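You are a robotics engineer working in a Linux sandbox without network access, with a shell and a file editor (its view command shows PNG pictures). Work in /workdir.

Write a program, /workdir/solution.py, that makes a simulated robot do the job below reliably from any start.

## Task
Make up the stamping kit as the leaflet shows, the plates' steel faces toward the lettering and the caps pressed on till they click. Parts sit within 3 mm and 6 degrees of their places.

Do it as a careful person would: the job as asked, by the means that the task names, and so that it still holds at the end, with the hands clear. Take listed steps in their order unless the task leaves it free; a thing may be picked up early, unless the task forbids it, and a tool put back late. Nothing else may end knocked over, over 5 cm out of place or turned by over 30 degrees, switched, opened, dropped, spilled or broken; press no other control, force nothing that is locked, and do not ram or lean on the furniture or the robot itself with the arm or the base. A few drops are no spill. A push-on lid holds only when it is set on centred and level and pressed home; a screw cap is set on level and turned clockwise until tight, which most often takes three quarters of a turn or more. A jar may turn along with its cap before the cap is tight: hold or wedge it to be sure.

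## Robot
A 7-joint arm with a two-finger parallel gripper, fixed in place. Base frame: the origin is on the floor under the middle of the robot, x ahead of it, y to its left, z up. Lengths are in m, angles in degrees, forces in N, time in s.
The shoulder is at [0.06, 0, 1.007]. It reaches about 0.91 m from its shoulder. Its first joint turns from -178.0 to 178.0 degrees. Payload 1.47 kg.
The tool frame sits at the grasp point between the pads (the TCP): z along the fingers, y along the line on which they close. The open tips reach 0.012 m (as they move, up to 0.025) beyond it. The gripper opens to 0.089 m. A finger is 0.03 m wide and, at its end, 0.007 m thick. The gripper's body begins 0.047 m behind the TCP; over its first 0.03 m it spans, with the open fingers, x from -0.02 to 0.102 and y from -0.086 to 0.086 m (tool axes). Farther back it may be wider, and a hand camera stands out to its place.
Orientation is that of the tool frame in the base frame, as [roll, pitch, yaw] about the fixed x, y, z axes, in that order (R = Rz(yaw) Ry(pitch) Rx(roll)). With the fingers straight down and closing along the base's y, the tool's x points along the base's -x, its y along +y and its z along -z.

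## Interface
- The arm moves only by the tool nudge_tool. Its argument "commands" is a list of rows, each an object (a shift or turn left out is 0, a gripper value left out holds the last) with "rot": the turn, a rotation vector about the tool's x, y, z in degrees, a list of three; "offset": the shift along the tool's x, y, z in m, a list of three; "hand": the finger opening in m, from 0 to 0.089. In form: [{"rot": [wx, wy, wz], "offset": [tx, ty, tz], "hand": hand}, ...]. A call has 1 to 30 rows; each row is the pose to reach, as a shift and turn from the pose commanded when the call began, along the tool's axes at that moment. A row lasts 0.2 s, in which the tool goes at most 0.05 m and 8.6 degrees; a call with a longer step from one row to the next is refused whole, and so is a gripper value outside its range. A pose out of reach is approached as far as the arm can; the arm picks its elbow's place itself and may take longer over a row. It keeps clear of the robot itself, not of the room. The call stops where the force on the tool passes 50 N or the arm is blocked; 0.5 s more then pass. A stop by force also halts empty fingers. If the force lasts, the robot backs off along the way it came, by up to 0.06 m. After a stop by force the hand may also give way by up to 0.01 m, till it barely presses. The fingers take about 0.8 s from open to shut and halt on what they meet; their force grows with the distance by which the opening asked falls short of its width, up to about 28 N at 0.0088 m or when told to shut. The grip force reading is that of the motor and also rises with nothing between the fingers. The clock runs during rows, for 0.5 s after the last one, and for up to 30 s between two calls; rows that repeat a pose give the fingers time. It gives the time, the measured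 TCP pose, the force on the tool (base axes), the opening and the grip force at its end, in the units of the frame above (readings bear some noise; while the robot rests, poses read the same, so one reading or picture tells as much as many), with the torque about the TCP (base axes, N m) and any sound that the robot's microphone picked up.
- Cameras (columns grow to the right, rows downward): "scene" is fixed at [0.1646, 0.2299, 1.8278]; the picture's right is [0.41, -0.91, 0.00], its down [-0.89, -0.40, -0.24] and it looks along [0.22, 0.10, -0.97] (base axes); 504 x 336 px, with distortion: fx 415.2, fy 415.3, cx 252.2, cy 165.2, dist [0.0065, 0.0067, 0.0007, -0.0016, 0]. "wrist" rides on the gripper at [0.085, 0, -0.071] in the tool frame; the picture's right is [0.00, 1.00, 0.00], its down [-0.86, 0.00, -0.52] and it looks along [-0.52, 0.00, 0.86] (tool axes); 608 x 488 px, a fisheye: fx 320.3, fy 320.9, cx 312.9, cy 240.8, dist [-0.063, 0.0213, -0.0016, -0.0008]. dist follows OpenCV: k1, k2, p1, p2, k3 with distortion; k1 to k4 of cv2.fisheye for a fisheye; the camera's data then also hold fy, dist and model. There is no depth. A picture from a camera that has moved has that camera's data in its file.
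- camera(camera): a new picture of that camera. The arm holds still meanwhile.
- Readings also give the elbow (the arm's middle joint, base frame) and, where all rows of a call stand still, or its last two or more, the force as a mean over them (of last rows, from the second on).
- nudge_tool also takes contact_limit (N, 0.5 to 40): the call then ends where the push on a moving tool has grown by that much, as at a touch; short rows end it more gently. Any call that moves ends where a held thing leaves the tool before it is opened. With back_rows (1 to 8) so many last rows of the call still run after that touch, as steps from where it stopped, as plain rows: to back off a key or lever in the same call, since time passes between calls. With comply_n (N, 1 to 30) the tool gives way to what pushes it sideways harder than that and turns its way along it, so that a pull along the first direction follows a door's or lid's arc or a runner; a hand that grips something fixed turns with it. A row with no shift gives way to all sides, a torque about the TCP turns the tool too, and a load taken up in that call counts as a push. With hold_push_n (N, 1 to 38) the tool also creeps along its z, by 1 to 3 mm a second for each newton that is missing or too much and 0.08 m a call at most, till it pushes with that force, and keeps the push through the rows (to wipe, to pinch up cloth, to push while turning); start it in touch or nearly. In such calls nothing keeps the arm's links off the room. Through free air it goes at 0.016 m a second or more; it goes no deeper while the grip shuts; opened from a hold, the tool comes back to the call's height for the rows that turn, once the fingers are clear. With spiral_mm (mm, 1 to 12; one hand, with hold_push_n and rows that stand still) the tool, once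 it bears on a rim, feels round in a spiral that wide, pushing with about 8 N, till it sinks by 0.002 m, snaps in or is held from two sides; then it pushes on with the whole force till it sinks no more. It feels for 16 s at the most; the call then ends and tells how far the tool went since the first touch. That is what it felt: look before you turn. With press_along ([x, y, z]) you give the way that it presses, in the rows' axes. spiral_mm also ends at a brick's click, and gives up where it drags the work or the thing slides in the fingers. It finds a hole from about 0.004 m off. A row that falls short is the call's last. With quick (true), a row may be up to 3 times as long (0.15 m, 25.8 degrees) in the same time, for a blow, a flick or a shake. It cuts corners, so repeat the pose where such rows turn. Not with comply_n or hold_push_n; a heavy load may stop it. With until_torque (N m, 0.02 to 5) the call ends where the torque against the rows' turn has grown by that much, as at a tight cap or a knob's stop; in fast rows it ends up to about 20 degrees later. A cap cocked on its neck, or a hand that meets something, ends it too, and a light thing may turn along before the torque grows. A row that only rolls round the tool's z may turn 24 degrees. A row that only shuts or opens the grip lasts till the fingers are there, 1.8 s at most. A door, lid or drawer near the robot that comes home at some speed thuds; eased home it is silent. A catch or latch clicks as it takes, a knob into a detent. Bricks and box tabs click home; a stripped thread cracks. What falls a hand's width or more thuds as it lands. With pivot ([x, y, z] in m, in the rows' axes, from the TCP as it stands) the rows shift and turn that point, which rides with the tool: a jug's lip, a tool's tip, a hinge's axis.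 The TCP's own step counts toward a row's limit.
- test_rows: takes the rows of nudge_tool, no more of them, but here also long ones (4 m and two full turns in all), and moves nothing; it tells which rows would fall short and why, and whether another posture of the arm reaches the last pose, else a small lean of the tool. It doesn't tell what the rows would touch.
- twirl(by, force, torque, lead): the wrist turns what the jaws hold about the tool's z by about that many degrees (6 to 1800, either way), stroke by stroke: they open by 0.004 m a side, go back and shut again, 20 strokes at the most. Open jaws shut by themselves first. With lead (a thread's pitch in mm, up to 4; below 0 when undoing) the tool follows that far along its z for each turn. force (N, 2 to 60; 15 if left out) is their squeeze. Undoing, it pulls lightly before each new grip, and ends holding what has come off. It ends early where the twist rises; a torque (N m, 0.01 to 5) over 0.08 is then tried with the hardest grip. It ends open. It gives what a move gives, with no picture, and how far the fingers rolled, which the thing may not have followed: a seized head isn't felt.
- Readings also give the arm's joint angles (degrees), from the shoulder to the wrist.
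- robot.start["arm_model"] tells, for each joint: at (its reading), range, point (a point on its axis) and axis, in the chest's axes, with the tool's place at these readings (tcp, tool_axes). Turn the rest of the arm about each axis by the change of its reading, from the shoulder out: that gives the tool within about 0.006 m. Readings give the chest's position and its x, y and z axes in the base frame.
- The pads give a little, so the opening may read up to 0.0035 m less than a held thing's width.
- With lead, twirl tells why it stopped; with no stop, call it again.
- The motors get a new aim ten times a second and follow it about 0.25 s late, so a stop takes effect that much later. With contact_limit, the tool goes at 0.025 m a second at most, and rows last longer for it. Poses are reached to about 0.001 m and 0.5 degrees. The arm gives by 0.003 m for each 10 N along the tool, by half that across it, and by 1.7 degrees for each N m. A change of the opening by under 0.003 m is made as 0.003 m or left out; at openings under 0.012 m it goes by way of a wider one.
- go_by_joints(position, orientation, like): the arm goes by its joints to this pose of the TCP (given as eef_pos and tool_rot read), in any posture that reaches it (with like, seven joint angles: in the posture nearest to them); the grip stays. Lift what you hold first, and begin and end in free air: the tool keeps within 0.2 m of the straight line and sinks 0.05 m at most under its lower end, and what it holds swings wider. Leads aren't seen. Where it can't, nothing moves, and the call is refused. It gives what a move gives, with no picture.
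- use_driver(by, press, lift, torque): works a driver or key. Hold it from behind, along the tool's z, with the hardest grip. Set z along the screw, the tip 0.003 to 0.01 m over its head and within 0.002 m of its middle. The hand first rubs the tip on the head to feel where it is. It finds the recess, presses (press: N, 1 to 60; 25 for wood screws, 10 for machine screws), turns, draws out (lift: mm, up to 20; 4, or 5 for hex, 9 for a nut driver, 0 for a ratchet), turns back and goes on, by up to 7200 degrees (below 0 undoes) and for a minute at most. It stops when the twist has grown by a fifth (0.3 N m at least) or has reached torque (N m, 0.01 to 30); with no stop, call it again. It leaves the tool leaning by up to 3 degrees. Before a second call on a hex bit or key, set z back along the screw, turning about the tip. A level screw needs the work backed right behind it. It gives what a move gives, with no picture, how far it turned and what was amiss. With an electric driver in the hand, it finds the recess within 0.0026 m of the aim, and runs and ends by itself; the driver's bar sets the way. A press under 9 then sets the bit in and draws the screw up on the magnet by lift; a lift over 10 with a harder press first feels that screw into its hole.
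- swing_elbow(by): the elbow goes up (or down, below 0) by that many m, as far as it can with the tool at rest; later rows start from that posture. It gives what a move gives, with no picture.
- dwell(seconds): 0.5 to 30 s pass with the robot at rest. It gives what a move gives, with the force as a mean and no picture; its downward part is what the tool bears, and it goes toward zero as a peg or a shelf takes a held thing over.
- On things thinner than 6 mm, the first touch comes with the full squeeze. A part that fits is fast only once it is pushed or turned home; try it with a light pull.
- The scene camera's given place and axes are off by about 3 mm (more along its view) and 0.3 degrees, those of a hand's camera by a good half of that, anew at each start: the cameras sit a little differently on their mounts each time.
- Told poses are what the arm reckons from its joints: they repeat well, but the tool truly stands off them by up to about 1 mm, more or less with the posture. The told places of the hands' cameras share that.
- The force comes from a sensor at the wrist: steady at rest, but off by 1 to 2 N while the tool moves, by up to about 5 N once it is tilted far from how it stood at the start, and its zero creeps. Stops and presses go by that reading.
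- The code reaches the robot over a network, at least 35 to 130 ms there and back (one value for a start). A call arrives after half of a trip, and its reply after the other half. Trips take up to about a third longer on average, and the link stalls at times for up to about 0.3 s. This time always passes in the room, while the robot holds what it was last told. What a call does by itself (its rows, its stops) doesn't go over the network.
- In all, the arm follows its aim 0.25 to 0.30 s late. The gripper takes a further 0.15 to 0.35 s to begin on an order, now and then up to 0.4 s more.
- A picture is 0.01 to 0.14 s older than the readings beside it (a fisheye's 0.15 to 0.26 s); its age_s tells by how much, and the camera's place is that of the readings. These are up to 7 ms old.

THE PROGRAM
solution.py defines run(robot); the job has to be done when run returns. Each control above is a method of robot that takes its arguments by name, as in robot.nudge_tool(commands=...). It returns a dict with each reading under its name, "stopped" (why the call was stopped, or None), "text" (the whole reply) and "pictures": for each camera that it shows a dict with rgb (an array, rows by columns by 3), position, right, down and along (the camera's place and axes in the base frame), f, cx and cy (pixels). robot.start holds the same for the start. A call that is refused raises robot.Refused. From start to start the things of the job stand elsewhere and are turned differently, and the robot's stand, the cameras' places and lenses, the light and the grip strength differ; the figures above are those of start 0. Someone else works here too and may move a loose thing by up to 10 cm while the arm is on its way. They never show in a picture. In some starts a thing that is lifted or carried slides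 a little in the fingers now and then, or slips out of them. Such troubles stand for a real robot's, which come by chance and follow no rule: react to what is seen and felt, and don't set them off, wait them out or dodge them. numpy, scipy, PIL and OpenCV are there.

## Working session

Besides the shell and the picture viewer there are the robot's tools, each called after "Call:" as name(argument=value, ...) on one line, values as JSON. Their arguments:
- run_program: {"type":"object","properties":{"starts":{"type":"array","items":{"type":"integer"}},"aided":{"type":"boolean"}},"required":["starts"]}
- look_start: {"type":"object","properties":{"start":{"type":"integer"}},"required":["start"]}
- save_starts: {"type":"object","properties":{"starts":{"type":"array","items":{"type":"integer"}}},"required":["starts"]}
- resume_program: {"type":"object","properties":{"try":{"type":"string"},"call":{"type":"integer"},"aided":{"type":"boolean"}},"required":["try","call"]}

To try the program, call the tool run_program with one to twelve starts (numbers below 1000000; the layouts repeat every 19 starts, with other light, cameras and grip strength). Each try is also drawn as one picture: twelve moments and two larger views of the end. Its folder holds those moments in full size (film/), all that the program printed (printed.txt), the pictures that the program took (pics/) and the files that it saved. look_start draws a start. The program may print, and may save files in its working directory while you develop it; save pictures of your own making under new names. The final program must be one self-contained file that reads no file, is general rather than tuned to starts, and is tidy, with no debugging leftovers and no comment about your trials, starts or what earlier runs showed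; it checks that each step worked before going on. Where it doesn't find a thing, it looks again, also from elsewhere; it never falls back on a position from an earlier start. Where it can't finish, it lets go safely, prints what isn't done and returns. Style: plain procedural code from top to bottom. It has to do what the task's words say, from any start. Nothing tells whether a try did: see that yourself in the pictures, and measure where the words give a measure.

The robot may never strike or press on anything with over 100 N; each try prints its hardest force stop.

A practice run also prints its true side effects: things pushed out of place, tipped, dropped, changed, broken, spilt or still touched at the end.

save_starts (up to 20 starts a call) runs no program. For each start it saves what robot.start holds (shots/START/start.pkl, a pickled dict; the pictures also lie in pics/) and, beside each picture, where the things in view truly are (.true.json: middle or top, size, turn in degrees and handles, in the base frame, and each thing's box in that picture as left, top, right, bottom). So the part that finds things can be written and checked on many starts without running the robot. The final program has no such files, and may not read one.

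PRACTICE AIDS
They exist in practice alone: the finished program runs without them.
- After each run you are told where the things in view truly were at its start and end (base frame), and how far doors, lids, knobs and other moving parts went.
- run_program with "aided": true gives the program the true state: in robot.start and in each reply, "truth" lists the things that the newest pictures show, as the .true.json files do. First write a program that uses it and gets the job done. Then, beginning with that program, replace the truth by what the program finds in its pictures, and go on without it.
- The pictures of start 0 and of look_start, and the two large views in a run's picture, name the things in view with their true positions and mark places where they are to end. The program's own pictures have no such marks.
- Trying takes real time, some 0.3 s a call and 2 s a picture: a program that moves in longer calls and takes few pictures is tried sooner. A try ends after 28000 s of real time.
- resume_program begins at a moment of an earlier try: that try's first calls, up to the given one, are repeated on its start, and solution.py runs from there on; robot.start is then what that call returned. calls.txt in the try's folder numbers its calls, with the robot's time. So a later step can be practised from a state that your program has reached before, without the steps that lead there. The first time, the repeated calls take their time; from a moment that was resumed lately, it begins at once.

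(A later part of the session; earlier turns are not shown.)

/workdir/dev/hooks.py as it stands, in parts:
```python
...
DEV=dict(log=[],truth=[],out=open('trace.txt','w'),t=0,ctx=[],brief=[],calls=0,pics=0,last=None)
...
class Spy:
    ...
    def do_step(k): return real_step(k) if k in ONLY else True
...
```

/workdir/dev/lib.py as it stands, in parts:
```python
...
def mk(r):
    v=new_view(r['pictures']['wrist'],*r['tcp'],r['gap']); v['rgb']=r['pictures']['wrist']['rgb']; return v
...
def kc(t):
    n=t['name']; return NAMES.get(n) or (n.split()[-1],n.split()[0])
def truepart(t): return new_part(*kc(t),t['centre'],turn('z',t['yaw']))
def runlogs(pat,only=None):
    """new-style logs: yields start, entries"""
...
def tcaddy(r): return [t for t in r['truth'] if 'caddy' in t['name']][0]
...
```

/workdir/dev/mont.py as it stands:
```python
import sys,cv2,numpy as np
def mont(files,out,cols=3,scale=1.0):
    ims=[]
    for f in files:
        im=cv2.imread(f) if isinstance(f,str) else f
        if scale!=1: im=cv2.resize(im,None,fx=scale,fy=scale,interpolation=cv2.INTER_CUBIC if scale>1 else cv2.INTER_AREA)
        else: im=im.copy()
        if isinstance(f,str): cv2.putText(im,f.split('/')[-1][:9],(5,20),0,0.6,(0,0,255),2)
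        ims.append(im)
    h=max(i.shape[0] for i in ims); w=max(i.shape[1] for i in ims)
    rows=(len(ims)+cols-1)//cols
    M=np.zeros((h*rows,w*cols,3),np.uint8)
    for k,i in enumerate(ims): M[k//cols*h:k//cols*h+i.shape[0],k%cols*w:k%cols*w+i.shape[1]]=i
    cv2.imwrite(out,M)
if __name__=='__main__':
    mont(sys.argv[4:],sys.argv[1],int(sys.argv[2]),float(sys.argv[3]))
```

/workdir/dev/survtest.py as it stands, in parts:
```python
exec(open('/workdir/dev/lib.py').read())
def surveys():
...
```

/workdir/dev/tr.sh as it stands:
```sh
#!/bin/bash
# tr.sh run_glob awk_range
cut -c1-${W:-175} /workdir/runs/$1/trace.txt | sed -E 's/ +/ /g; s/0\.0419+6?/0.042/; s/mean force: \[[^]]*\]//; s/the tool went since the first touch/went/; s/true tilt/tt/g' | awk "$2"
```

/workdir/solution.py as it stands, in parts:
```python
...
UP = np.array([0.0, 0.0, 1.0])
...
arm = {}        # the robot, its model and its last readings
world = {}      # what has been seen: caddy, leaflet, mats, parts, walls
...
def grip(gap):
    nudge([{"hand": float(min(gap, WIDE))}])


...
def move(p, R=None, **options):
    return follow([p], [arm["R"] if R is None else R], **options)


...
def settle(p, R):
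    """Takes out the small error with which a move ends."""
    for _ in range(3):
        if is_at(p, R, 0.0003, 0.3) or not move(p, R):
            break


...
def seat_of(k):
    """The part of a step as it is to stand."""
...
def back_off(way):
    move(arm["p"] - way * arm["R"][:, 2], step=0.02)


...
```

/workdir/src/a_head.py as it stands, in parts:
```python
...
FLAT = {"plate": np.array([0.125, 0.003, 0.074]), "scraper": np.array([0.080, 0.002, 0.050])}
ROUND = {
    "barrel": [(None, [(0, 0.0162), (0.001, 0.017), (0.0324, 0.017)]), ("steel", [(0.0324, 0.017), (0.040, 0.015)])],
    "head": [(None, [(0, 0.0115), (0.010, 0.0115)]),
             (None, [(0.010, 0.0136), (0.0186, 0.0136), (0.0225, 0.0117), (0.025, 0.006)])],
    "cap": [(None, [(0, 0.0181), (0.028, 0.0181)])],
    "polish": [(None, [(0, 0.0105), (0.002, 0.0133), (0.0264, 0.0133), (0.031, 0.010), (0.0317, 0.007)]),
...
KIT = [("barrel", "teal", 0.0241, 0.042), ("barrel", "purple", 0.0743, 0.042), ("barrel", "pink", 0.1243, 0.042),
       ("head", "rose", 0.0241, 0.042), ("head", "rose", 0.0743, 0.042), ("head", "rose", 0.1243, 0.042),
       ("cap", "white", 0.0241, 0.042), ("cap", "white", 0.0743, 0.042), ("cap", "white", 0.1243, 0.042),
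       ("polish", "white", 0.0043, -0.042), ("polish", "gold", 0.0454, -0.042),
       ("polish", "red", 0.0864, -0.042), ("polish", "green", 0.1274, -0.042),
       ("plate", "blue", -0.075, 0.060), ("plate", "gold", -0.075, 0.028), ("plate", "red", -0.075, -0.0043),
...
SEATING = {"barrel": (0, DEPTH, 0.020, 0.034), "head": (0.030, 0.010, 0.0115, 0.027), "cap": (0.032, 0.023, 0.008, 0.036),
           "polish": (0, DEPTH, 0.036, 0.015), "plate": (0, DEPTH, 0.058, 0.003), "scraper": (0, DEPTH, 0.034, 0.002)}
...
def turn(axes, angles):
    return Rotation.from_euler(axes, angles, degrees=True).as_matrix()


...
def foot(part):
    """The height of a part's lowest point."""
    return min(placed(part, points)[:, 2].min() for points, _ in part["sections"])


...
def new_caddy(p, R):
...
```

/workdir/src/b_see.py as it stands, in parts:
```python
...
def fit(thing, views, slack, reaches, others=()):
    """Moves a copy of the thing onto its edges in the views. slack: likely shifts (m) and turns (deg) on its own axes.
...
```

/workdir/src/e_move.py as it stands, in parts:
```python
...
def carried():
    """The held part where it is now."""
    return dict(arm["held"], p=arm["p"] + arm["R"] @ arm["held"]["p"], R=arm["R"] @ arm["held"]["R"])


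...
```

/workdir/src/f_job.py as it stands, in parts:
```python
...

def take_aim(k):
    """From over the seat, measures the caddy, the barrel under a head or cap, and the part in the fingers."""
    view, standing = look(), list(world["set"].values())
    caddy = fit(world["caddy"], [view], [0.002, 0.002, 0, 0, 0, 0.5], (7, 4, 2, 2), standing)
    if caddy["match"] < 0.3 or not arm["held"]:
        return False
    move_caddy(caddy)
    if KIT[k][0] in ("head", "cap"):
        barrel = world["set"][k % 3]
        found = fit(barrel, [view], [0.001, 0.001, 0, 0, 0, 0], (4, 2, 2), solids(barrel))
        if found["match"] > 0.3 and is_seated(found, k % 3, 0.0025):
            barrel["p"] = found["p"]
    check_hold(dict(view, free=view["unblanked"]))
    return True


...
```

Call:
run_program(starts=[81,86,89,78,79,80], aided=true)

```text
start 81: the program ran to its end; ended at 1201 s after 742 calls; force stops 0; side effects: none; picture: runs/013_start81/film.png
truly, at the start (base frame, m): stamping caddy middle [0.462, 0.325, 0.755], turned -126.0 degrees; teal stamper barrel middle [0.758, 0.15, 0.768], turned -45.0 degrees; silicone head middle [0.584, 0.033, 0.753], turned -130.0 degrees; purple stamper barrel middle [0.862, 0.1, 0.764], turned -32.0 degrees; silicone head middle [0.668, 0.038, 0.761], turned -79.0 degrees; pink stamper barrel middle [0.715, 0.223, 0.768], turned -134.0 degrees; silicone head middle [0.713, 0.02, 0.761], turned -45.0 degrees; white mini polish middle [0.282, 0.422, 0.777], turned -43.0 degrees; gold mini polish middle [0.187, 0.483, 0.777], turned 163.0 degrees; red mini polish middle [0.321, 0.458, 0.777], turned 47.0 degrees; green mini polish middle [0.249, 0.454, 0.777], turned -43.0 degrees; blue backed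 plate middle [0.345, 0.523, 0.785], turned -43.0 degrees; yellow backed plate middle [0.392, 0.573, 0.785], turned -43.0 degrees; red backed plate middle [0.368, 0.548, 0.785], turned -43.0 degrees; plain scraper middle [0.322, 0.499, 0.773], turned -43.0 degrees; stamper cap middle [0.644, 0.155, 0.762], turned 48.0 degrees
truly, at the end (base frame, m): stamping caddy middle [0.462, 0.325, 0.755], turned -126.0 degrees; teal stamper barrel middle [0.482, 0.282, 0.774], turned -45.0 degrees; white mini polish middle [0.426, 0.346, 0.783], turned -132.0 degrees; gold mini polish middle [0.402, 0.313, 0.783], turned 144.0 degrees; red mini polish middle [0.378, 0.28, 0.783], turned 58.0 degrees; green mini polish middle [0.353, 0.246, 0.783], turned -52.0 degrees; blue backed plate middle [0.555, 0.349, 0.791], turned -126.0 degrees; yellow backed plate middle [0.528, 0.369, 0.791], turned -126.0 degrees; red backed plate middle [0.5, 0.39, 0.791], turned -126.0 degrees; plain scraper middle [0.476, 0.425, 0.779], turned -126.0 degrees; stamper cap middle [0.453, 0.241, 0.8], turned 90.0 degrees; stamper cap middle [0.482, 0.282, 0.8], turned -151.0 degrees; stamper cap middle [0.424, 0.2, 0.8], turned -121.0 degrees; parts board middle [0.323, 0.5, 0.751], turned -43.0 degrees
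The kit is made up.
S17 |0 push |1 stage |2 push push |3 push |4 push push |5 stage stage |6 push |8 stage |16 push push
VERDICT ['6?', '8?', '15:[ 0.1 -3.2  0. ]/5/0'] worst 3.2
cpu 95 real 1155 sim 1201 calls 742 pics 117

start 86: the program ran to its end; ended at 1137 s after 718 calls; force stops 0; side effects: none; picture: runs/013_start86/film.png
truly, at the start (base frame, m): stamping caddy middle [0.464, 0.334, 0.755], turned -135.0 degrees; teal stamper barrel middle [0.757, 0.163, 0.768], turned 128.0 degrees; silicone head middle [0.612, 0.117, 0.761], turned 177.0 degrees; purple stamper barrel middle [0.836, 0.099, 0.768], turned 82.0 degrees; silicone head middle [0.647, 0.069, 0.761], turned 85.0 degrees; pink stamper barrel middle [0.716, 0.192, 0.768], turned -45.0 degrees; silicone head middle [0.713, 0.02, 0.761], turned -45.0 degrees; white mini polish middle [0.267, 0.433, 0.777], turned -45.0 degrees; gold mini polish middle [0.217, 0.527, 0.777], turned -53.0 degrees; red mini polish middle [0.331, 0.341, 0.766], turned 70.0 degrees; green mini polish middle [0.235, 0.465, 0.777], turned -45.0 degrees; blue backed plate middle [0.334, 0.532, 0.785], turned -45.0 degrees; yellow backed plate middle [0.382, 0.58, 0.785], turned -45.0 degrees; red backed plate middle [0.358, 0.556, 0.785], turned -45.0 degrees; plain scraper middle [0.31, 0.508, 0.773], turned -45.0 degrees; stamper cap middle [0.672, 0.148, 0.762], turned -45.0 degrees
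truly, at the end (base frame, m): stamping caddy middle [0.464, 0.334, 0.755], turned -135.0 degrees; teal stamper barrel middle [0.478, 0.287, 0.774], turned -160.0 degrees; purple stamper barrel middle [0.442, 0.252, 0.774], turned 34.0 degrees; pink stamper barrel middle [0.407, 0.217, 0.774], turned -25.0 degrees; white mini polish middle [0.432, 0.361, 0.783], turned -133.0 degrees; gold mini polish middle [0.404, 0.333, 0.783], turned -81.0 degrees; red mini polish middle [0.375, 0.304, 0.783], turned 31.0 degrees; green mini polish middle [0.346, 0.275, 0.783], turned -73.0 degrees; blue backed plate middle [0.56, 0.345, 0.791], turned -135.0 degrees; yellow backed plate middle [0.538, 0.368, 0.791], turned -135.0 degrees; red backed plate middle [0.513, 0.393, 0.791], turned -135.0 degrees; plain scraper middle [0.495, 0.43, 0.779], turned -135.0 degrees; stamper cap middle [0.407, 0.217, 0.8], turned -18.0 degrees; stamper cap middle [0.442, 0.252, 0.8], turned 28.0 degrees; stamper cap middle [0.478, 0.287, 0.8], turned 28.0 degrees; parts board middle [0.311, 0.509, 0.751], turned -45.0 degrees
The kit is made up.
S17 |0 push |1 stage |3 push push |5 push push |7 push |8 push push push push push |11 stage |15 noconfirm |16 push push
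VERDICT ['6?', '7?', '15:[-1.4 -2.8  0. ]/5/0'] worst 3.1
cpu 86 real 1132 sim 1137 calls 718 pics 111

start 89: the program ran to its end; ended at 1277 s after 764 calls; force stops 0; side effects: none; picture: runs/013_start89/film.png
truly, at the start (base frame, m): stamping caddy middle [0.44, -0.195, 0.755], turned -90.0 degrees; teal stamper barrel middle [0.494, -0.484, 0.768], turned -93.0 degrees; silicone head middle [0.301, -0.491, 0.753], turned -88.0 degrees; purple stamper barrel middle [0.445, -0.389, 0.768], turned -38.0 degrees; silicone head middle [0.37, -0.476, 0.761], turned -93.0 degrees; pink stamper barrel middle [0.509, -0.397, 0.768], turned 123.0 degrees; silicone head middle [0.367, -0.536, 0.761], turned -93.0 degrees; white mini polish middle [0.347, -0.064, 0.753], turned 1.0 degrees; gold mini polish middle [0.444, 0.23, 0.754], turned -176.0 degrees; red mini polish middle [0.406, -0.031, 0.769], turned -170.0 degrees; green mini polish middle [0.345, 0.113, 0.777], turned -90.0 degrees; blue backed plate middle [0.462, 0.09, 0.785], turned -90.0 degrees; yellow backed plate middle [0.53, 0.09, 0.785], turned -90.0 degrees; red backed plate middle [0.496, 0.09, 0.785], turned -90.0 degrees; plain scraper middle [0.428, 0.09, 0.773], turned -90.0 degrees; stamper cap middle [0.35, -0.415, 0.762], turned -24.0 degrees
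truly, at the end (base frame, m): stamping caddy middle [0.44, -0.195, 0.755], turned -90.0 degrees; purple stamper barrel middle [0.482, -0.269, 0.774], turned -62.0 degrees; pink stamper barrel middle [0.482, -0.319, 0.774], turned 100.0 degrees; white mini polish middle [0.398, -0.2, 0.783], turned 178.0 degrees; gold mini polish middle [0.398, -0.241, 0.783], turned 175.0 degrees; red mini polish middle [0.398, -0.282, 0.783], turned -75.0 degrees; green mini polish middle [0.398, -0.321, 0.783], turned 157.0 degrees; blue backed plate middle [0.5, -0.12, 0.791], turned -90.0 degrees; yellow backed plate middle [0.468, -0.121, 0.791], turned -90.0 degrees; red backed plate middle [0.436, -0.12, 0.791], turned -90.0 degrees; plain scraper middle [0.394, -0.104, 0.779], turned -90.0 degrees; stamper cap middle [0.482, -0.319, 0.8], turned -57.0 degrees; stamper cap middle [0.482, -0.269, 0.8], turned -135.0 degrees; stamper cap middle [0.482, -0.219, 0.8], turned -107.0 degrees; stamping kit leaflet middle [0.711, -0.185, 0.873], turned -83.0 degrees; parts board middle [0.43, 0.09, 0.751], turned -90.0 degrees
The kit is made up.
S17 |0 push |1 push |3 push |4 push push |5 stage |6 push |7 push push |9 stage stage |10 stage |11 stage |14 push |16 REDO |14
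VERDICT ['6?', '7?'] worst 1.4
cpu 102 real 1199 sim 1277 calls 764 pics 123

start 78: the program ran to its end; ended at 1298 s after 769 calls; force stops 0; side effects: none; picture: runs/013_start78/film.png
truly, at the start (base frame, m): stamping caddy middle [0.453, 0.312, 0.755], turned 2.0 degrees; teal stamper barrel middle [0.723, 0.185, 0.768], turned -45.0 degrees; silicone head middle [0.593, 0.14, 0.761], turned -45.0 degrees; purple stamper barrel middle [0.827, 0.101, 0.757], turned 44.0 degrees; silicone head middle [0.605, 0.081, 0.761], turned 78.0 degrees; pink stamper barrel middle [0.666, 0.235, 0.768], turned 128.0 degrees; silicone head middle [0.677, 0.055, 0.761], turned -45.0 degrees; white mini polish middle [0.307, 0.458, 0.777], turned -133.0 degrees; gold mini polish middle [0.16, 0.407, 0.753], turned 132.0 degrees; red mini polish middle [0.412, 0.468, 0.753], turned 41.0 degrees; green mini polish middle [0.199, 0.501, 0.777], turned -45.0 degrees; blue backed plate middle [0.298, 0.567, 0.785], turned -45.0 degrees; yellow backed plate middle [0.346, 0.615, 0.785], turned -45.0 degrees; red backed plate middle [0.322, 0.591, 0.785], turned -45.0 degrees; plain scraper middle [0.274, 0.543, 0.773], turned -45.0 degrees; stamper cap middle [0.623, 0.186, 0.762], turned -124.0 degrees
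truly, at the end (base frame, m): stamping caddy middle [0.453, 0.312, 0.755], turned 3.0 degrees; teal stamper barrel middle [0.476, 0.355, 0.774], turned -8.0 degrees; purple stamper barrel middle [0.525, 0.357, 0.774], turned 102.0 degrees; pink stamper barrel middle [0.576, 0.359, 0.774], turned 108.0 degrees; white mini polish middle [0.46, 0.27, 0.783], turned -164.0 degrees; gold mini polish middle [0.501, 0.272, 0.783], turned 19.0 degrees; red mini polish middle [0.542, 0.274, 0.783], turned 137.0 degrees; green mini polish middle [0.582, 0.276, 0.783], turned -116.0 degrees; blue backed plate middle [0.377, 0.368, 0.791], turned 2.0 degrees; yellow backed plate middle [0.378, 0.336, 0.791], turned 3.0 degrees; red backed plate middle [0.378, 0.304, 0.791], turned 3.0 degrees; plain scraper middle [0.365, 0.262, 0.779], turned 2.0 degrees; stamper cap middle [0.525, 0.357, 0.8], turned -85.0 degrees; stamper cap middle [0.576, 0.359, 0.8], turned -137.0 degrees; stamper cap middle [0.476, 0.355, 0.8], turned -36.0 degrees
The kit is made up.
S17 |1 stage stage |3 push |4 push push |5 push push push |7 push push |10 stage |11 stage |13 push |16 REDO |14
VERDICT ok worst 2.0
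cpu 89 real 1239 sim 1298 calls 769 pics 119

start 79: the program ran to its end; ended at 1642 s after 1026 calls; force stops 0; side effects: none; picture: runs/013_start79/film.png
truly, at the start (base frame, m): stamping caddy middle [0.449, -0.115, 0.755], turned 32.0 degrees; teal stamper barrel middle [0.56, -0.389, 0.768], turned -49.0 degrees; silicone head middle [0.418, -0.32, 0.761], turned -90.0 degrees; purple stamper barrel middle [0.578, -0.471, 0.768], turned 86.0 degrees; silicone head middle [0.386, -0.39, 0.761], turned 107.0 degrees; pink stamper barrel middle [0.542, -0.32, 0.768], turned -90.0 degrees; silicone head middle [0.383, -0.449, 0.761], turned -94.0 degrees; white mini polish middle [0.489, 0.047, 0.753], turned 3.0 degrees; gold mini polish middle [0.372, 0.273, 0.777], turned 105.0 degrees; red mini polish middle [0.412, 0.15, 0.777], turned 86.0 degrees; green mini polish middle [0.403, 0.21, 0.777], turned -87.0 degrees; blue backed plate middle [0.521, 0.194, 0.785], turned -87.0 degrees; yellow backed plate middle [0.589, 0.198, 0.785], turned -87.0 degrees; red backed plate middle [0.555, 0.196, 0.785], turned -87.0 degrees; plain scraper middle [0.487, 0.192, 0.773], turned -87.0 degrees; stamper cap middle [0.48, -0.32, 0.762], turned -90.0 degrees
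truly, at the end (base frame, m): stamping caddy middle [0.45, -0.114, 0.755], turned 32.0 degrees; teal stamper barrel middle [0.448, -0.066, 0.774], turned -19.0 degrees; purple stamper barrel middle [0.49, -0.039, 0.774], turned 135.0 degrees; pink stamper barrel middle [0.533, -0.013, 0.774], turned -42.0 degrees; white mini polish middle [0.475, -0.149, 0.783], turned 123.0 degrees; gold mini polish middle [0.51, -0.125, 0.783], turned 104.0 degrees; red mini polish middle [0.545, -0.105, 0.783], turned 65.0 degrees; green mini polish middle [0.579, -0.083, 0.783], turned -88.0 degrees; blue backed plate middle [0.356, -0.105, 0.791], turned 32.0 degrees; yellow backed plate middle [0.372, -0.133, 0.791], turned 32.0 degrees; red backed plate middle [0.389, -0.157, 0.791], turned 32.0 degrees; plain scraper middle [0.398, -0.201, 0.779], turned 32.0 degrees; stamper cap middle [0.448, -0.066, 0.8], turned 19.0 degrees; stamper cap middle [0.49, -0.039, 0.8], turned -11.0 degrees; stamper cap middle [0.533, -0.013, 0.8], turned 60.0 degrees; stamping kit leaflet middle [0.761, -0.075, 0.873], turned -93.0 degrees
The kit is made up.
S17 |3 SLID[3. 0. 3.] push push push |5 STOP(stopped in row 7: the hel) notravel noinsert S17 push push |7 push |8 stage push |9 stage stage |11 push |13 noconfirm |14 SLID[2. 1. 8.] push push push push push push push push push push push push push push push push push push push push SLID[0. 1. 7.] push push push push push push push push push push push push push push push push push push push push SLID[0. 1. 8.] push push STOP(stopped in row 1: the hel) noinsert S17 |15 STOP(stopped in row 5: the hel) HEARD(thud) notravel noinsert S17 |16 REDO |14
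VERDICT ['7?', '8?', '14:[-1.2 -2.8  0. ]/5/0'] worst 3.0
cpu 123 real 1717 sim 1642 calls 1026 pics 163

start 80: the program ran to its end; ended at 1529 s after 898 calls; force stops 0; side effects: none; picture: runs/013_start80/film.png
truly, at the start (base frame, m): stamping caddy middle [0.549, 0.215, 0.755], turned -44.0 degrees; teal stamper barrel middle [0.793, 0.044, 0.768], turned -45.0 degrees; silicone head middle [0.62, 0.046, 0.753], turned -132.0 degrees; purple stamper barrel middle [0.844, -0.019, 0.768], turned 71.0 degrees; silicone head middle [0.706, -0.044, 0.761], turned -45.0 degrees; pink stamper barrel middle [0.735, 0.107, 0.768], turned -131.0 degrees; silicone head middle [0.75, -0.106, 0.761], turned 63.0 degrees; white mini polish middle [0.36, 0.333, 0.777], turned -105.0 degrees; gold mini polish middle [0.271, 0.214, 0.753], turned 130.0 degrees; red mini polish middle [0.335, 0.294, 0.777], turned -45.0 degrees; green mini polish middle [0.27, 0.359, 0.777], turned -45.0 degrees; blue backed plate middle [0.369, 0.426, 0.785], turned -45.0 degrees; yellow backed plate middle [0.417, 0.474, 0.785], turned -45.0 degrees; red backed plate middle [0.393, 0.45, 0.785], turned -45.0 degrees; plain scraper middle [0.345, 0.402, 0.773], turned -45.0 degrees; stamper cap middle [0.672, 0.067, 0.76], turned 64.0 degrees
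truly, at the end (base frame, m): stamping caddy middle [0.549, 0.215, 0.755], turned -44.0 degrees; teal stamper barrel middle [0.595, 0.229, 0.774], turned -11.0 degrees; purple stamper barrel middle [0.631, 0.195, 0.774], turned 41.0 degrees; pink stamper barrel middle [0.669, 0.16, 0.774], turned -179.0 degrees; white mini polish middle [0.524, 0.183, 0.783], turned -136.0 degrees; gold mini polish middle [0.554, 0.154, 0.783], turned -1.0 degrees; red mini polish middle [0.584, 0.126, 0.783], turned -132.0 degrees; green mini polish middle [0.613, 0.099, 0.783], turned -151.0 degrees; blue backed plate middle [0.537, 0.31, 0.791], turned -44.0 degrees; yellow backed plate middle [0.515, 0.286, 0.791], turned -44.0 degrees; red backed plate middle [0.492, 0.264, 0.791], turned -43.0 degrees; plain scraper middle [0.452, 0.244, 0.779], turned -43.0 degrees; stamper cap middle [0.669, 0.16, 0.8], turned 69.0 degrees; stamper cap middle [0.595, 0.229, 0.8], turned 74.0 degrees; stamper cap middle [0.631, 0.195, 0.8], turned 90.0 degrees; parts board middle [0.346, 0.403, 0.751], turned -45.0 degrees
The kit is made up.
S17 |0 push push |1 STOP(stopped in row 11: the he) notravel noinsert S17 push |5 stage stage |6 stage |7 stage push push |8 stage |10 stage stage |16 REDO |14
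VERDICT ['6?', '7?', '12:[-0.8  3.   0. ]/0/0'] worst 3.1
cpu 132 real 1408 sim 1529 calls 898 pics 145
```

```bash
cd /workdir && W=200 dev/tr.sh 013_start79 '/=== step 13/,/final 0/' | grep -v 'hold_push_n' | awk '!/touch$/ || ++n<12' | cut -c1-210; W=200 dev/tr.sh 013_start79 '/=== step 3/,/=== step 4/' | cut -c1-200;  W=260 dev/tr.sh 013_start79 '/=== step 5/,/SURVEY/'; W=260 dev/tr.sh 013_start80 '/=== step 1 /,/SURVEY/'
```

```text
 994.5 === step 13 ('plate', 'blue') call 610
1006.7 examine True blue plate [0.521 0.194 0.785] tilt 0 m 0.81 n 128 | err [ 0.3 0.3 -0.5] tt 0 dyaw 0
1006.7 plan_seating 3.5 ('head -87 tilt 0', 0.018, 'head 32 tilt 0')
1013.1 drift [0.1 0.8 0. ]
1020.9 pick True gap 0.0028 blue plate [0.521 0.194 0.825] tilt 0 m 0.81 n 128 | err [-0.2 0.2 0.9] tt 0 dyaw 0
1030.5 aim True caddy m 0.64 err [-0.2 -0.5 0.6] dyaw 0.1 held blue plate [0.357 -0.114 0.835] tilt 0 m 0.81 n 128 | err [-0.6 -0.5 0.4] tt 0 dyaw -0
1039.2 call 637 {'contact_limit': 2.5} z 0.8360 F [0.0, -0.7, 0.4] touch
1043.8 insert True
1044.8 confirm None
1065.0 examine True blue plate [0.355 -0.106 0.791] tilt 5 m 0.79 n 195 | err [0.1 0.3 0.4] tt 5 dyaw 0
1065.0 === step 14 ('plate', 'gold') call 654
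1076.2 examine True gold plate [0.589 0.198 0.785] tilt 0 m 0.94 n 130 | err [-0.3 0.3 -0.5] tt 0 dyaw 0
1076.2 plan_seating 8.9 ('head -87 tilt 0', 0.018, 'head 32 tilt 0')
1082.7 drift [0.5 1.2 0. ]
1088.9 pick True gap 0.0028 gold plate [0.589 0.200 0.825] tilt 0 m 0.94 n 130 | err [-1.8 1.1 1. ] tt 0 dyaw 0
1098.7 aim True caddy m 0.61 err [-0.4 -0.4 0.6] dyaw 0.1 held gold plate [0.377 -0.140 0.835] tilt 0 m 0.94 n 130 | err [-1.8 -0.6 -7.6] tt 0 dyaw -0
1101.4 call 674 {'contact_limit': 4} z 0.8589 F [0.1, -1.1, -0.1] touch
1102.4 call 675 {'contact_limit': 2.5} z 0.8592 F [0.2, -0.5, -0.2] touch
1115.1 call 684 {'contact_limit': 2.5} z 0.8487 F [0.0, -1.0, -0.2] touch
1125.0 call 692 {'contact_limit': 2.5} z 0.8547 F [0.1, -0.5, -0.1] touch
1135.2 call 699 {'contact_limit': 2.5} z 0.8445 F [0.0, -0.7, 0.6] touch
1142.5 call 704 {'contact_limit': 2.5} z 0.8438 F [-0.4, -1.1, 0.9] touch
1147.0 call 707 {'contact_limit': 4} z 0.8549 F [-0.8, -1.2, -0.3] touch
1148.0 call 708 {'contact_limit': 2.5} z 0.8539 F [-0.9, -1.5, 0.4] touch
1159.9 call 717 {'contact_limit': 2.5} z 0.8545 F [1.3, -0.4, -0.5] touch
1173.0 call 726 {'contact_limit': 2.5} z 0.8470 F [-0.1, -1.5, 0.3] touch
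1191.8 aim True caddy m 0.60 err [-0.8 -0.2 0.6] dyaw 0.0 held gold plate [0.377 -0.141 0.834] tilt 0 m 0.94 n 130 | err [-0.3 -0.6 -7.2] tt 1 dyaw 0
1290.3 aim True caddy m 0.61 err [-0.5 -0.3 0.6] dyaw 0.1 held gold plate [0.377 -0.141 0.835] tilt 0 m 0.94 n 130 | err [-0.4 -0.5 -7.5] tt 3 dyaw 0
1309.9 call 833 {} z 0.8560 F [0.1, -0.8, 0.5] stopped in row 1: the held thing left the tool; the commanded pose is now the measured one
1311.1 insert False
1367.5 SURVEY True mount [ 1.5 0.8 -4.8 -4.3 3.5 -0.6] caddy m 0.60 err [-0.3 0.1 -0.6] dyaw -0.0 leaflet 0.87 mats 2 heaps 1 parts 3 set 14
1387.5 examine True gold plate [0.372 -0.132 0.791] tilt 6 m 0.72 n 195 | err [-0.3 1. 0.4] tt 5 dyaw 0
1387.5 === step 15 ('plate', 'red') call 879
1401.8 examine True red plate [0.555 0.196 0.784] tilt 0 m 0.85 n 130 | err [ 0. -0. -0.6] tt 0 dyaw 0
1401.8 plan_seating 6.1 ('head -87 tilt 0', 0.018, 'head 32 tilt 0')
1414.8 drift [ 0.4 0.5 -0. ]
1422.7 pick True gap 0.0028 red plate [0.556 0.197 0.825] tilt 0 m 0.85 n 130 | err [-0.1 0.4 1.1] tt 0 dyaw -0
1424.2 call 898 {} z 0.9571 F [0.1, -1.4, 0.4] thud heard: thud stopped in row 5: the held thing left the tool; the commanded pose is now the measured one
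1424.2 travel failed [0.395, -0.167, 0.879] head 32 tilt 0 [0.557, 0.172, 0.957]
1424.2 insert False
1480.4 SURVEY True mount [ 1.5 0.8 -4.8 -4.3 3.5 -0.6] caddy m 0.67 err [-0.5 0.1 -0.6] dyaw -0.0 leaflet 0.89 mats 2 heaps 1 parts 2 set 15
1501.7 examine True red plate [0.558 0.196 0.784] tilt 7 m 0.85 n 196 | err [-0.9 0.2 -0.5] tt 6 dyaw 0
1501.7 plan_seating 6.0 ('head -87 tilt 7', 0.018, 'head 32 tilt 0')
1510.4 drift [ 0.4 0.5 -0.1]
1518.1 pick True gap 0.0028 red plate [0.559 0.196 0.824] tilt 7 m 0.85 n 196 | err [-0.4 0.4 1. ] tt 7 dyaw 0
1527.9 aim True caddy m 0.68 err [-0.8 -0.2 0.6] dyaw 0.1 held red plate [0.395 -0.167 0.835] tilt 0 m 0.85 n 196 | err [-0.6 -0.5 -1.7] tt 0 dyaw -0
1540.9 insert True
1541.8 confirm red plate [0.387 -0.158 0.790] tilt 0 m 0.67 n 97 | err [-2.4 -1.1 -0.6] tt 0 dyaw 0
1541.8 === step 16 ('scraper', 'orange') call 969
1555.4 examine True orange scraper [0.487 0.192 0.773] tilt 0 m 0.95 n 83 | err [-0.9 0.2 -0.4] tt 0 dyaw 1
1555.4 plan_seating 4.0 ('head -86 tilt 0', 0.017, 'head 32 tilt 0')
1568.3 drift [0.2 0.4 0. ]
1575.8 pick True gap 0.002 orange scraper [0.487 0.192 0.813] tilt 0 m 0.95 n 83 | err [-0.3 0.7 0.5] tt 0 dyaw 0
1586.0 aim True caddy m 0.66 err [-0.6 -0.7 0.6] dyaw 0.0 held orange scraper [0.405 -0.212 0.823] tilt 0 m 0.95 n 83 | err [-0.4 -1. 0.3] tt 0 dyaw 0
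1599.5 insert True
1600.5 confirm orange scraper [0.397 -0.202 0.778] tilt 0 m 0.84 n 39 | err [-1.1 -0.9 -0.6] tt 0 dyaw 0
1621.7 inspect 16
1621.7 === step 14 ('plate', 'gold') call 1015
1638.9 examine True gold plate [0.372 -0.133 0.792] tilt 6 m 0.77 n 184 | err [-0.4 0.5 0.6] tt 5 dyaw 0
1641.8 S17 |3 SLID[3. 0. 3.] push push push |5 STOP(stopped in row 7: the hel) notravel noinsert S17 push push |7 push |8 stage push |9 stage stage |11 push |13 noconfirm |14 SLID[2. 1. 8.] push push
1641.8 final 0 barrel [-0.4 -0.2 0. ] 0 0
 216.4 === step 3 ('head', 'rose') call 132
 228.6 examine True rose head [0.418 -0.320 0.760] tilt 0 m 1.07 n 96 | err [-0. 0.3 -1.1] tt 0
 228.6 plan_seating 11.0 ('head -17 tilt 0', 0.042, 'head 32 tilt 0')
 237.8 drift [-1.9 0.8 0. ]
 246.1 pick True gap 0.0252 rose head [0.416 -0.319 0.799] tilt 0 m 1.07 n 96 | err [-2.3 -0.4 0.7] tt 0
 250.3 aim True caddy m 0.73 err [-1.1 -0.3 0.6] dyaw 0.2 held rose head [0.445 -0.067 0.835] tilt 0 m 1.07 n 96 | err [-2.6 -0. -2.6] tt 0 || err [-1.4 -0.1 0.6] tt 0
 256.4 call 158 {'contact_limit': 5} z 0.8315 F [0.0, 0.2, 0.4] touch
 258.6 call 159 {'hold_push_n': 9} z 0.8257 F [-0.1, 0.1, -1.0] 
 260.7 call 160 {'hold_push_n': 9} z 0.8224 F [-4.1, 0.7, 10.2] 
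 262.9 call 161 {'hold_push_n': 9} z 0.8224 F [-4.1, 0.8, 10.0] 
 265.7 insert True
 266.7 confirm rose head [0.446 -0.067 0.796] tilt 0 m 0.90 n 33 | err [-2.4 -1.2 -1.1] tt 0
 266.7 === step 4 ('head', 'rose') call 165
 310.8 === step 5 ('head', 'rose') call 195
 324.3 examine True rose head [0.383 -0.449 0.760] tilt 0 m 1.06 n 96 | err [ 0. 0.4 -1.1] tt 0
 324.3 plan_seating 10.4 ('head -57 tilt 0', 0.042, 'head 32 tilt 0')
 332.0 drift [-0.9 1.5 0. ]
 339.9 pick True gap 0.026 rose head [0.382 -0.448 0.800] tilt 0 m 1.06 n 96 | err [-1.8 0. 0.9] tt 0
 341.7 call 213 {} z 0.8524 F [-0.1, -0.1, 0.1] stopped in row 7: the held thing left the tool; the commanded pose is now the measured one
 341.7 travel failed [0.53, -0.014, 0.858] head 32 tilt 0 [0.468, -0.336, 0.852]
 341.7 insert False
 395.8 SURVEY True mount [ 1.5 0.8 -4.8 -4.3 3.5 -0.6] caddy m 0.79 err [-0.8 0.5 -0.6] dyaw 0.1 leaflet 0.88 mats 2 heaps 1 parts 12 set 5
 142.1 === step 1 ('barrel', 'purple') call 86
 158.1 examine True purple barrel [0.843 -0.019 0.768] tilt 0 m 0.93 n 132 | err [-0.7 -0.3 -0.3] tt 0
 158.1 plan_seating 21.5 ('head 3 tilt 16', 0.049, 'head -44 tilt 16')
 166.3 drift [-0.6 0.3 0. ]
 174.2 pick True gap 0.0341 purple barrel [0.843 -0.018 0.807] tilt 0 m 0.93 n 132 | err [-1.1 0.1 0.3] tt 0
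 177.0 call 105 {} z 0.8598 F [0.0, -0.3, 0.1] stopped in row 11: the held thing left the tool; the commanded pose is now the measured one
 177.0 travel failed [0.627, 0.199, 0.843] head -44 tilt 16 [0.752, 0.114, 0.86]
 177.0 insert False
 236.8 SURVEY True mount [-0.6 0.9 -1.3 -1.6 0.2 -3.3] caddy m 0.81 err [ 0.6 0.5 -0.3] dyaw 0.4 leaflet 0.93 mats 2 heaps 1 parts 16 set 1
```

```bash
cd /workdir && cat > /tmp/t7.py <<'EOF'
exec(open('/workdir/dev/lib.py').read())
for s,L in runlogs(sys.argv[1]):
    state={}; o='%d'%s; last=None
    for c,r in L:
        if c=='world': continue
        if c.endswith('take_aim') and r['held']: last=r['held']
        ca=[t for t in r['truth'] if 'caddy' in t['name']][0]; F=turn('z',ca['yaw'])
        for t in r['truth']:
            if kc(t)[0] in FLAT:
                k=[q[:2] for q in KIT].index(kc(t)); e=(np.array(t['centre'])-ca['centre'])@F-[*KIT[k][2:],0]
                if np.linalg.norm(e[:2])<.006 and e[2]<.04 and state.get(k)!=t['tilt']:
                    state[k]=t['tilt']; ty=(r['tcp'][0]-ca['centre'])@F
                    o+=' | %d %s t%d (%.1f %.1f)'%(k,c.split('/')[-1][:4],t['tilt'],*e[:2]*1e3)+(' hand %.1f %s'%((ty[1]-KIT[k][3])*1e3,'+' if r['tcp'][1][:,1]@F[:,1]>0 else '-') if c.endswith('confirm') else '')
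    print(o)
EOF
python3 /tmp/t7.py '01[23]_*'
```

```text
0 | 13 conf t0 (-0.6 0.6) hand -0.5 - | 13 conf t3 (-0.9 -2.3) hand -32.0 - | 14 conf t0 (-1.3 0.7) hand 0.0 - | 15 conf t0 (-0.5 1.0) hand 0.5 - | 16 conf t0 (-1.3 1.3) hand 0.5 -
1 | 13 conf t0 (-1.3 -1.2) hand -0.9 + | 14 conf t0 (0.4 -1.0) hand -0.4 + | 15 conf t0 (0.9 -0.9) hand -0.7 + | 16 conf t0 (-0.0 0.3) hand 0.6 +
5
10
13
18 | 13 conf t0 (0.8 0.1) hand -0.3 + | 14 conf t0 (-0.7 -0.4) hand -0.6 + | 15 conf t0 (0.0 0.1) hand -0.1 + | 16 conf t0 (-1.2 0.6) hand 0.6 +
78 | 13 conf t0 (2.0 -0.1) hand -0.1 - | 14 conf t0 (1.4 0.9) hand 0.7 - | 15 conf t0 (-0.3 0.2) hand 0.3 - | 16 conf t0 (-0.5 1.3) hand 0.4 -
79 | 13 conf t5 (0.1 -2.6) hand 0.7 - | 14 surv t5 (-1.2 -2.8) | 15 conf t0 (0.5 0.2) hand 0.2 - | 16 conf t0 (-0.2 0.4) hand 0.0 -
80 | 13 conf t0 (0.4 0.0) hand 0.4 - | 14 conf t0 (1.2 -0.5) hand 0.9 - | 15 conf t0 (-0.0 -0.0) hand -0.7 - | 16 conf t0 (0.1 0.1) hand -0.3 -
81 | 13 conf t3 (0.9 1.1) hand -1.1 + | 14 conf t0 (0.6 -0.5) hand -0.5 + | 15 conf t5 (0.1 -3.2) hand -0.8 + | 16 conf t0 (0.9 -0.9) hand -1.7 +
86 | 13 conf t0 (-0.7 0.1) hand -0.2 + | 14 conf t0 (-1.4 0.3) hand 0.8 + | 15 conf t5 (-1.4 -2.8) hand 0.2 + | 16 conf t0 (0.2 0.6) hand 0.6 +
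89 | 13 conf t0 (0.0 0.0) hand 0.2 - | 14 conf t0 (1.0 0.0) hand 0.2 - | 15 conf t0 (-0.0 0.3) hand 0.4 - | 16 conf t0 (-1.0 0.6) hand 0.3 -
```

```bash
cd /workdir && cat > dev/exp_plate.py <<'EOF'

ONLY=[13]
def tiltnow():
    arm['robot'].camera(camera='wrist')
    t=[t for t in DEV['truth'] if kc(t)==('plate','blue')][0]
    return '%d/%+.0f'%(t['tilt'],((np.array(t['centre'])-seat_of(13)['p'])@world['caddy']['R'][:,1])*1e3)
real_let_go=let_go
def let_go():
    p0,R=arm['p'].copy(),arm['R'].copy(); y=world['caddy']['R'][:,1]; arm['held']=None
    for rep in range(2):
      for d in (-1.2,-.6,0,.6,1.2):
        o='d %+.1f'%d
        for var in ('plain','n5+1','n5+0'):
            if arm['gap']>.006: move(p0,R); grip(0)
            move(p0+.005*UP+d*1e-3*y,R); settle(p0+.005*UP+d*1e-3*y,R)
            move(p0-.003*UP+d*1e-3*y,R,step=.0015,contact_limit=2.5)
            grip(.012); a=tiltnow()
            if var!='plain':
                if var=='n5+1': move(arm['p']+.001*y,R)
                grip(.005); g=arm['gap']; grip(.012); a+=' g%.1f>'%(g*1e3)+tiltnow()
            o+=' | %s %s'%(var,a)
        print(o)
    back_off(.045)
    raise SystemError
def make_up_kit(): do_step(13)
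EOF
cat src/*.py dev/hooks.py dev/exp_plate.py > solution.py
```

```text
(no output)
```

Call:
run_program(starts=[86,79], aided=true)

```text
start 86: the program ran to its end; ended at 429 s after 412 calls; force stops 0; side effects: none; picture: runs/014_start86/film.png
truly, at the start (base frame, m): stamping caddy middle [0.464, 0.334, 0.755], turned -135.0 degrees; teal stamper barrel middle [0.757, 0.163, 0.768], turned 128.0 degrees; silicone head middle [0.612, 0.117, 0.761], turned 177.0 degrees; purple stamper barrel middle [0.836, 0.099, 0.768], turned 82.0 degrees; silicone head middle [0.647, 0.069, 0.761], turned 85.0 degrees; pink stamper barrel middle [0.716, 0.192, 0.768], turned -45.0 degrees; silicone head middle [0.713, 0.02, 0.761], turned -45.0 degrees; white mini polish middle [0.267, 0.433, 0.777], turned -45.0 degrees; gold mini polish middle [0.217, 0.527, 0.777], turned -53.0 degrees; red mini polish middle [0.331, 0.341, 0.766], turned 70.0 degrees; green mini polish middle [0.235, 0.465, 0.777], turned -45.0 degrees; blue backed plate middle [0.334, 0.532, 0.785], turned -45.0 degrees; yellow backed plate middle [0.382, 0.58, 0.785], turned -45.0 degrees; red backed plate middle [0.358, 0.556, 0.785], turned -45.0 degrees; plain scraper middle [0.31, 0.508, 0.773], turned -45.0 degrees; stamper cap middle [0.672, 0.148, 0.762], turned -45.0 degrees
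truly, at the end (base frame, m): stamping caddy middle [0.464, 0.334, 0.755], turned -135.0 degrees; teal stamper barrel middle [0.757, 0.163, 0.768], turned 128.0 degrees; silicone head middle [0.612, 0.117, 0.761], turned 177.0 degrees; purple stamper barrel middle [0.836, 0.099, 0.768], turned 82.0 degrees; silicone head middle [0.647, 0.069, 0.761], turned 85.0 degrees; pink stamper barrel middle [0.716, 0.192, 0.768], turned -45.0 degrees; silicone head middle [0.713, 0.02, 0.761], turned -45.0 degrees; white mini polish middle [0.267, 0.433, 0.777], turned -45.0 degrees; gold mini polish middle [0.217, 0.527, 0.777], turned -53.0 degrees; red mini polish middle [0.331, 0.342, 0.766], turned 68.0 degrees; green mini polish middle [0.235, 0.465, 0.777], turned -45.0 degrees; blue backed plate middle [0.559, 0.343, 0.791], turned -135.0 degrees; yellow backed plate middle [0.382, 0.58, 0.785], turned -45.0 degrees; red backed plate middle [0.358, 0.556, 0.785], turned -45.0 degrees; plain scraper middle [0.31, 0.508, 0.773], turned -45.0 degrees; stamper cap middle [0.672, 0.148, 0.762], turned -45.0 degrees
d -1.2 | plain 0/-1 | n5+1 1/-0 g4.1>0/-0 | n5+0 0/-1 g4.1>1/-1
d -0.6 | plain 0/-0 | n5+1 0/-0 g4.1>0/-0 | n5+0 0/-1 g4.1>0/-0
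d +0.0 | plain 0/-1 | n5+1 1/+1 g4.1>1/-0 | n5+0 0/+1 g4.1>0/+1
d +0.6 | plain 1/-1 | n5+1 3/-2 g4.1>1/+1 | n5+0 0/+1 g4.1>3/-2
d +1.2 | plain 0/+1 | n5+1 3/+2 g4.1>3/+2 | n5+0 0/+1 g4.1>0/+1
d -1.2 | plain 2/-1 | n5+1 2/+1 g4.1>3/+2 | n5+0 1/+1 g6.1>1/-1
d -0.6 | plain 0/-0 | n5+1 0/-0 g4.1>0/-0 | n5+0 0/-1 g4.1>0/-1
d +0.0 | plain 0/+1 | n5+1 0/-1 g4.1>0/-1 | n5+0 0/+1 g4.1>0/+1
d +0.6 | plain 0/-0 | n5+1 0/+1 g4.1>0/-0 | n5+0 0/+1 g4.1>0/+1
d +1.2 | plain 0/+1 | n5+1 0/+1 g4.1>3/+2 | n5+0 3/-1 g4.1>3/-1

    make_up_kit()
    ~~~~~~~~~~~^^
  File "solution.py", line 1532, in make_up_kit
    def make_up_kit(): do_step(13)
                       ~~~~~~~^^^^
  File "solution.py", line 1438, in w
    try: out=f(*a,**k)
             ~^^^^^^^^
  File "solution.py", line 1326, in do_step
    if pick(part, *grasp) and insert(k, R):
                              ~~~~~~^^^^^^
  File "solution.py", line 1438, in w
    try: out=f(*a,**k)
             ~^^^^^^^^
  File "solution.py", line 1272, in insert
    let_go()
    ~~~~~~^^
  File "solution.py", line 1531, in let_go
    raise SystemError
SystemError

S17 |13 push push
VERDICT ok worst 1.7
cpu 18 real 575 sim 429 calls 412 pics 67

start 79: the program ran to its end; ended at 434 s after 416 calls; force stops 0; side effects: none; picture: runs/014_start79/film.png
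truly, at the start (base frame, m): stamping caddy middle [0.449, -0.115, 0.755], turned 32.0 degrees; teal stamper barrel middle [0.56, -0.389, 0.768], turned -49.0 degrees; silicone head middle [0.418, -0.32, 0.761], turned -90.0 degrees; purple stamper barrel middle [0.578, -0.471, 0.768], turned 86.0 degrees; silicone head middle [0.386, -0.39, 0.761], turned 107.0 degrees; pink stamper barrel middle [0.542, -0.32, 0.768], turned -90.0 degrees; silicone head middle [0.383, -0.449, 0.761], turned -94.0 degrees; white mini polish middle [0.489, 0.047, 0.753], turned 3.0 degrees; gold mini polish middle [0.372, 0.273, 0.777], turned 105.0 degrees; red mini polish middle [0.412, 0.15, 0.777], turned 86.0 degrees; green mini polish middle [0.403, 0.21, 0.777], turned -87.0 degrees; blue backed plate middle [0.521, 0.194, 0.785], turned -87.0 degrees; yellow backed plate middle [0.589, 0.198, 0.785], turned -87.0 degrees; red backed plate middle [0.555, 0.196, 0.785], turned -87.0 degrees; plain scraper middle [0.487, 0.192, 0.773], turned -87.0 degrees; stamper cap middle [0.48, -0.32, 0.762], turned -90.0 degrees
truly, at the end (base frame, m): stamping caddy middle [0.448, -0.115, 0.755], turned 32.0 degrees; teal stamper barrel middle [0.56, -0.389, 0.768], turned -49.0 degrees; silicone head middle [0.418, -0.32, 0.761], turned -90.0 degrees; purple stamper barrel middle [0.578, -0.471, 0.768], turned 86.0 degrees; silicone head middle [0.386, -0.39, 0.761], turned 107.0 degrees; pink stamper barrel middle [0.542, -0.32, 0.768], turned -90.0 degrees; silicone head middle [0.383, -0.449, 0.761], turned -94.0 degrees; white mini polish middle [0.489, 0.047, 0.753], turned 3.0 degrees; gold mini polish middle [0.372, 0.273, 0.777], turned 105.0 degrees; red mini polish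 middle [0.412, 0.15, 0.777], turned 86.0 degrees; green mini polish middle [0.403, 0.21, 0.777], turned -87.0 degrees; blue backed plate middle [0.353, -0.105, 0.791], turned 32.0 degrees; yellow backed plate middle [0.589, 0.198, 0.785], turned -87.0 degrees; stamper cap middle [0.48, -0.32, 0.762], turned -90.0 degrees; stamper cap middle [0.48, -0.38, 0.762], turned -90.0 degrees; stamper cap middle [0.51, -0.484, 0.76], turned -162.0 degrees
d -1.2 | plain 3/-1 | n5+1 2/+1 g4.0>3/+2 | n5+0 1/-1 g4.0>3/-2
d -0.6 | plain 0/-1 | n5+1 0/-1 g4.0>0/-1 | n5+0 0/-1 g4.0>0/-1
d +0.0 | plain 1/-1 | n5+1 0/-0 g4.0>1/+1 | n5+0 3/+1 g4.0>3/+1
d +0.6 | plain 3/-2 | n5+1 0/-0 g4.0>1/-0 | n5+0 0/-0 g4.0>0/-0
d +1.2 | plain 1/+1 | n5+1 0/+1 g4.0>3/+2 | n5+0 0/+1 g4.0>0/-0
d -1.2 | plain 1/-2 | n5+1 1/-0 g4.0>1/-2 | n5+0 0/-1 g4.0>1/-2
d -0.6 | plain 0/-1 | n5+1 0/-0 g4.0>0/-0 | n5+0 0/-1 g4.0>0/-1
d +0.0 | plain 1/-1 | n5+1 4/+2 g4.0>5/+2 | n5+0 0/-1 g4.0>0/-1
d +0.6 | plain 0/-1 | n5+1 0/-1 g4.0>0/-1 | n5+0 0/-1 g4.0>0/-0
d +1.2 | plain 2/-2 | n5+1 2/-2 g4.0>3/+1 | n5+0 1/-2 g4.0>2/-2

    make_up_kit()
    ~~~~~~~~~~~^^
  File "solution.py", line 1532, in make_up_kit
    def make_up_kit(): do_step(13)
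                       ~~~~~~~^^^^
  File "solution.py", line 1438, in w
    try: out=f(*a,**k)
             ~^^^^^^^^
  File "solution.py", line 1326, in do_step
    if pick(part, *grasp) and insert(k, R):
                              ~~~~~~^^^^^^
  File "solution.py", line 1438, in w
    try: out=f(*a,**k)
             ~^^^^^^^^
  File "solution.py", line 1272, in insert
    let_go()
    ~~~~~~^^
  File "solution.py", line 1531, in let_go
    raise SystemError
SystemError

S17 |13 push push
VERDICT ok worst 1.2
cpu 18 real 592 sim 434 calls 416 pics 67
```

```bash
cd /workdir
cat > /tmp/t8.py <<'EOF'
exec(open('/workdir/dev/lib.py').read())
A={}
for s,L in runlogs(sys.argv[1]):
    W=[r for c,r in L if c=='world'][0]; world.update(W); ex=[]; prev=''
    B={}
    for c,r in L:
        if c=='world': continue
        if c.endswith('examine/look_closely'):
            if not prev.endswith('examine/look_closely'): ex=[]
            ex.append(r)
        prev=c; p,R=r['tcp']
        def add(k,e): A.setdefault(k,[]).append(e@R*1e3); B.setdefault(k[1],[]).append(e@R*1e3)
        if c.endswith('pick') and R[2,2]<-.95:
            T=[u for u in r['truth'] if kc(u)[0] in ROUND and u['tilt']==0 and np.linalg.norm((u['centre']-p-.055*R[:,2])[:2])<.012]
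            if not T: continue
            q=truepart(T[0]); q['p'][2]=(0 if foot(q)<.744 else .008)+q['size'][2]/2+W['table']
            V=[mk(x) for x in ex]; v=mk(r)
            for n,vs in (('ex',V),('pre',[v]),('joint',V+[v])):
                f=fit(q,vs,[.002,.002,0,0,0,0],(5,3,2,2)); add((q['kind'],n),f['p']-T[0]['centre'])
        if c.endswith('take_aim') and r['held']:
            t=tcaddy(r); h=r['held']; arm.update(held=h,p=p,R=R); car=carried(); v=mk(r)
            T=[truepart(u) for u in r['truth'] if kc(u)[0] in SEATING and u['centre'][2]>.77 and np.linalg.norm(np.subtract(u['centre'],t['centre']))<.17]
            f=fit(new_caddy([*t['centre'][:2],W['table']+.015],turn('z',t['yaw'])),[v],[.002,.002,0,0,0,.5],(5,3,2,2),T+[car])
            add(('caddy','aim'),f['p']-t['centre'])
    print(s,'z %.1f'%((W['table']-.74)*1e3),{k:np.mean(v,0)[:2].round(1).tolist() for k,v in B.items()})
for k in sorted(A): print(k,len(A[k]),np.mean(A[k],0)[:2],np.std(A[k],0)[:2])
EOF
python3 /tmp/t8.py '013_*'
```

```text
78 z 0.7 {'ex': [0.4, 0.6], 'pre': [-0.4, 0.6], 'joint': [0.1, 0.6], 'aim': [0.6, 0.5]}
79 z -0.6 {'ex': [-0.5, -0.4], 'pre': [-1.4, -0.4], 'joint': [-0.9, -0.3], 'aim': [-1.0, -0.5]}
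80 z -0.3 {'ex': [0.1, -0.1], 'pre': [-0.6, -0.1], 'joint': [-0.2, -0.0], 'aim': [-0.1, -0.7]}
81 z -0.1 {'ex': [-0.4, -1.0], 'pre': [-1.0, -0.8], 'joint': [-0.7, -0.9], 'aim': [-0.1, -0.9]}
86 z -0.4 {'ex': [-0.5, 0.0], 'pre': [-1.0, -0.1], 'joint': [-0.7, 0.0], 'aim': [0.2, 0.4]}
89 z 0.1 {'ex': [-0.0, -0.1], 'pre': [-0.7, -0.2], 'joint': [-0.4, -0.2], 'aim': [-0.5, -0.1]}
('barrel', 'ex') 20 [-0.18 -0.24] [0.47 0.6 ]
('barrel', 'joint') 20 [-0.47 -0.2 ] [0.44 0.52]
('barrel', 'pre') 20 [-0.86 -0.21] [0.41 0.53]
('caddy', 'aim') 104 [-0.17 -0.22] [0.7  0.56]
('cap', 'ex') 10 [0.02 0.01] [0.43 0.42]
('cap', 'joint') 10 [-0.13 -0.06] [0.41 0.45]
('cap', 'pre') 10 [-0.51 -0.09] [0.36 0.47]
('head', 'ex') 19 [-0.32 -0.08] [0.51 0.76]
('head', 'joint') 19 [-0.99 -0.05] [0.42 0.55]
('head', 'pre') 19 [-1.64 -0.06] [0.42 0.55]
('polish', 'ex') 24 [-0.04 -0.16] [0.52 0.57]
('polish', 'joint') 24 [-0.12 -0.16] [0.52 0.55]
('polish', 'pre') 24 [-0.33 -0.15] [0.53 0.54]
```

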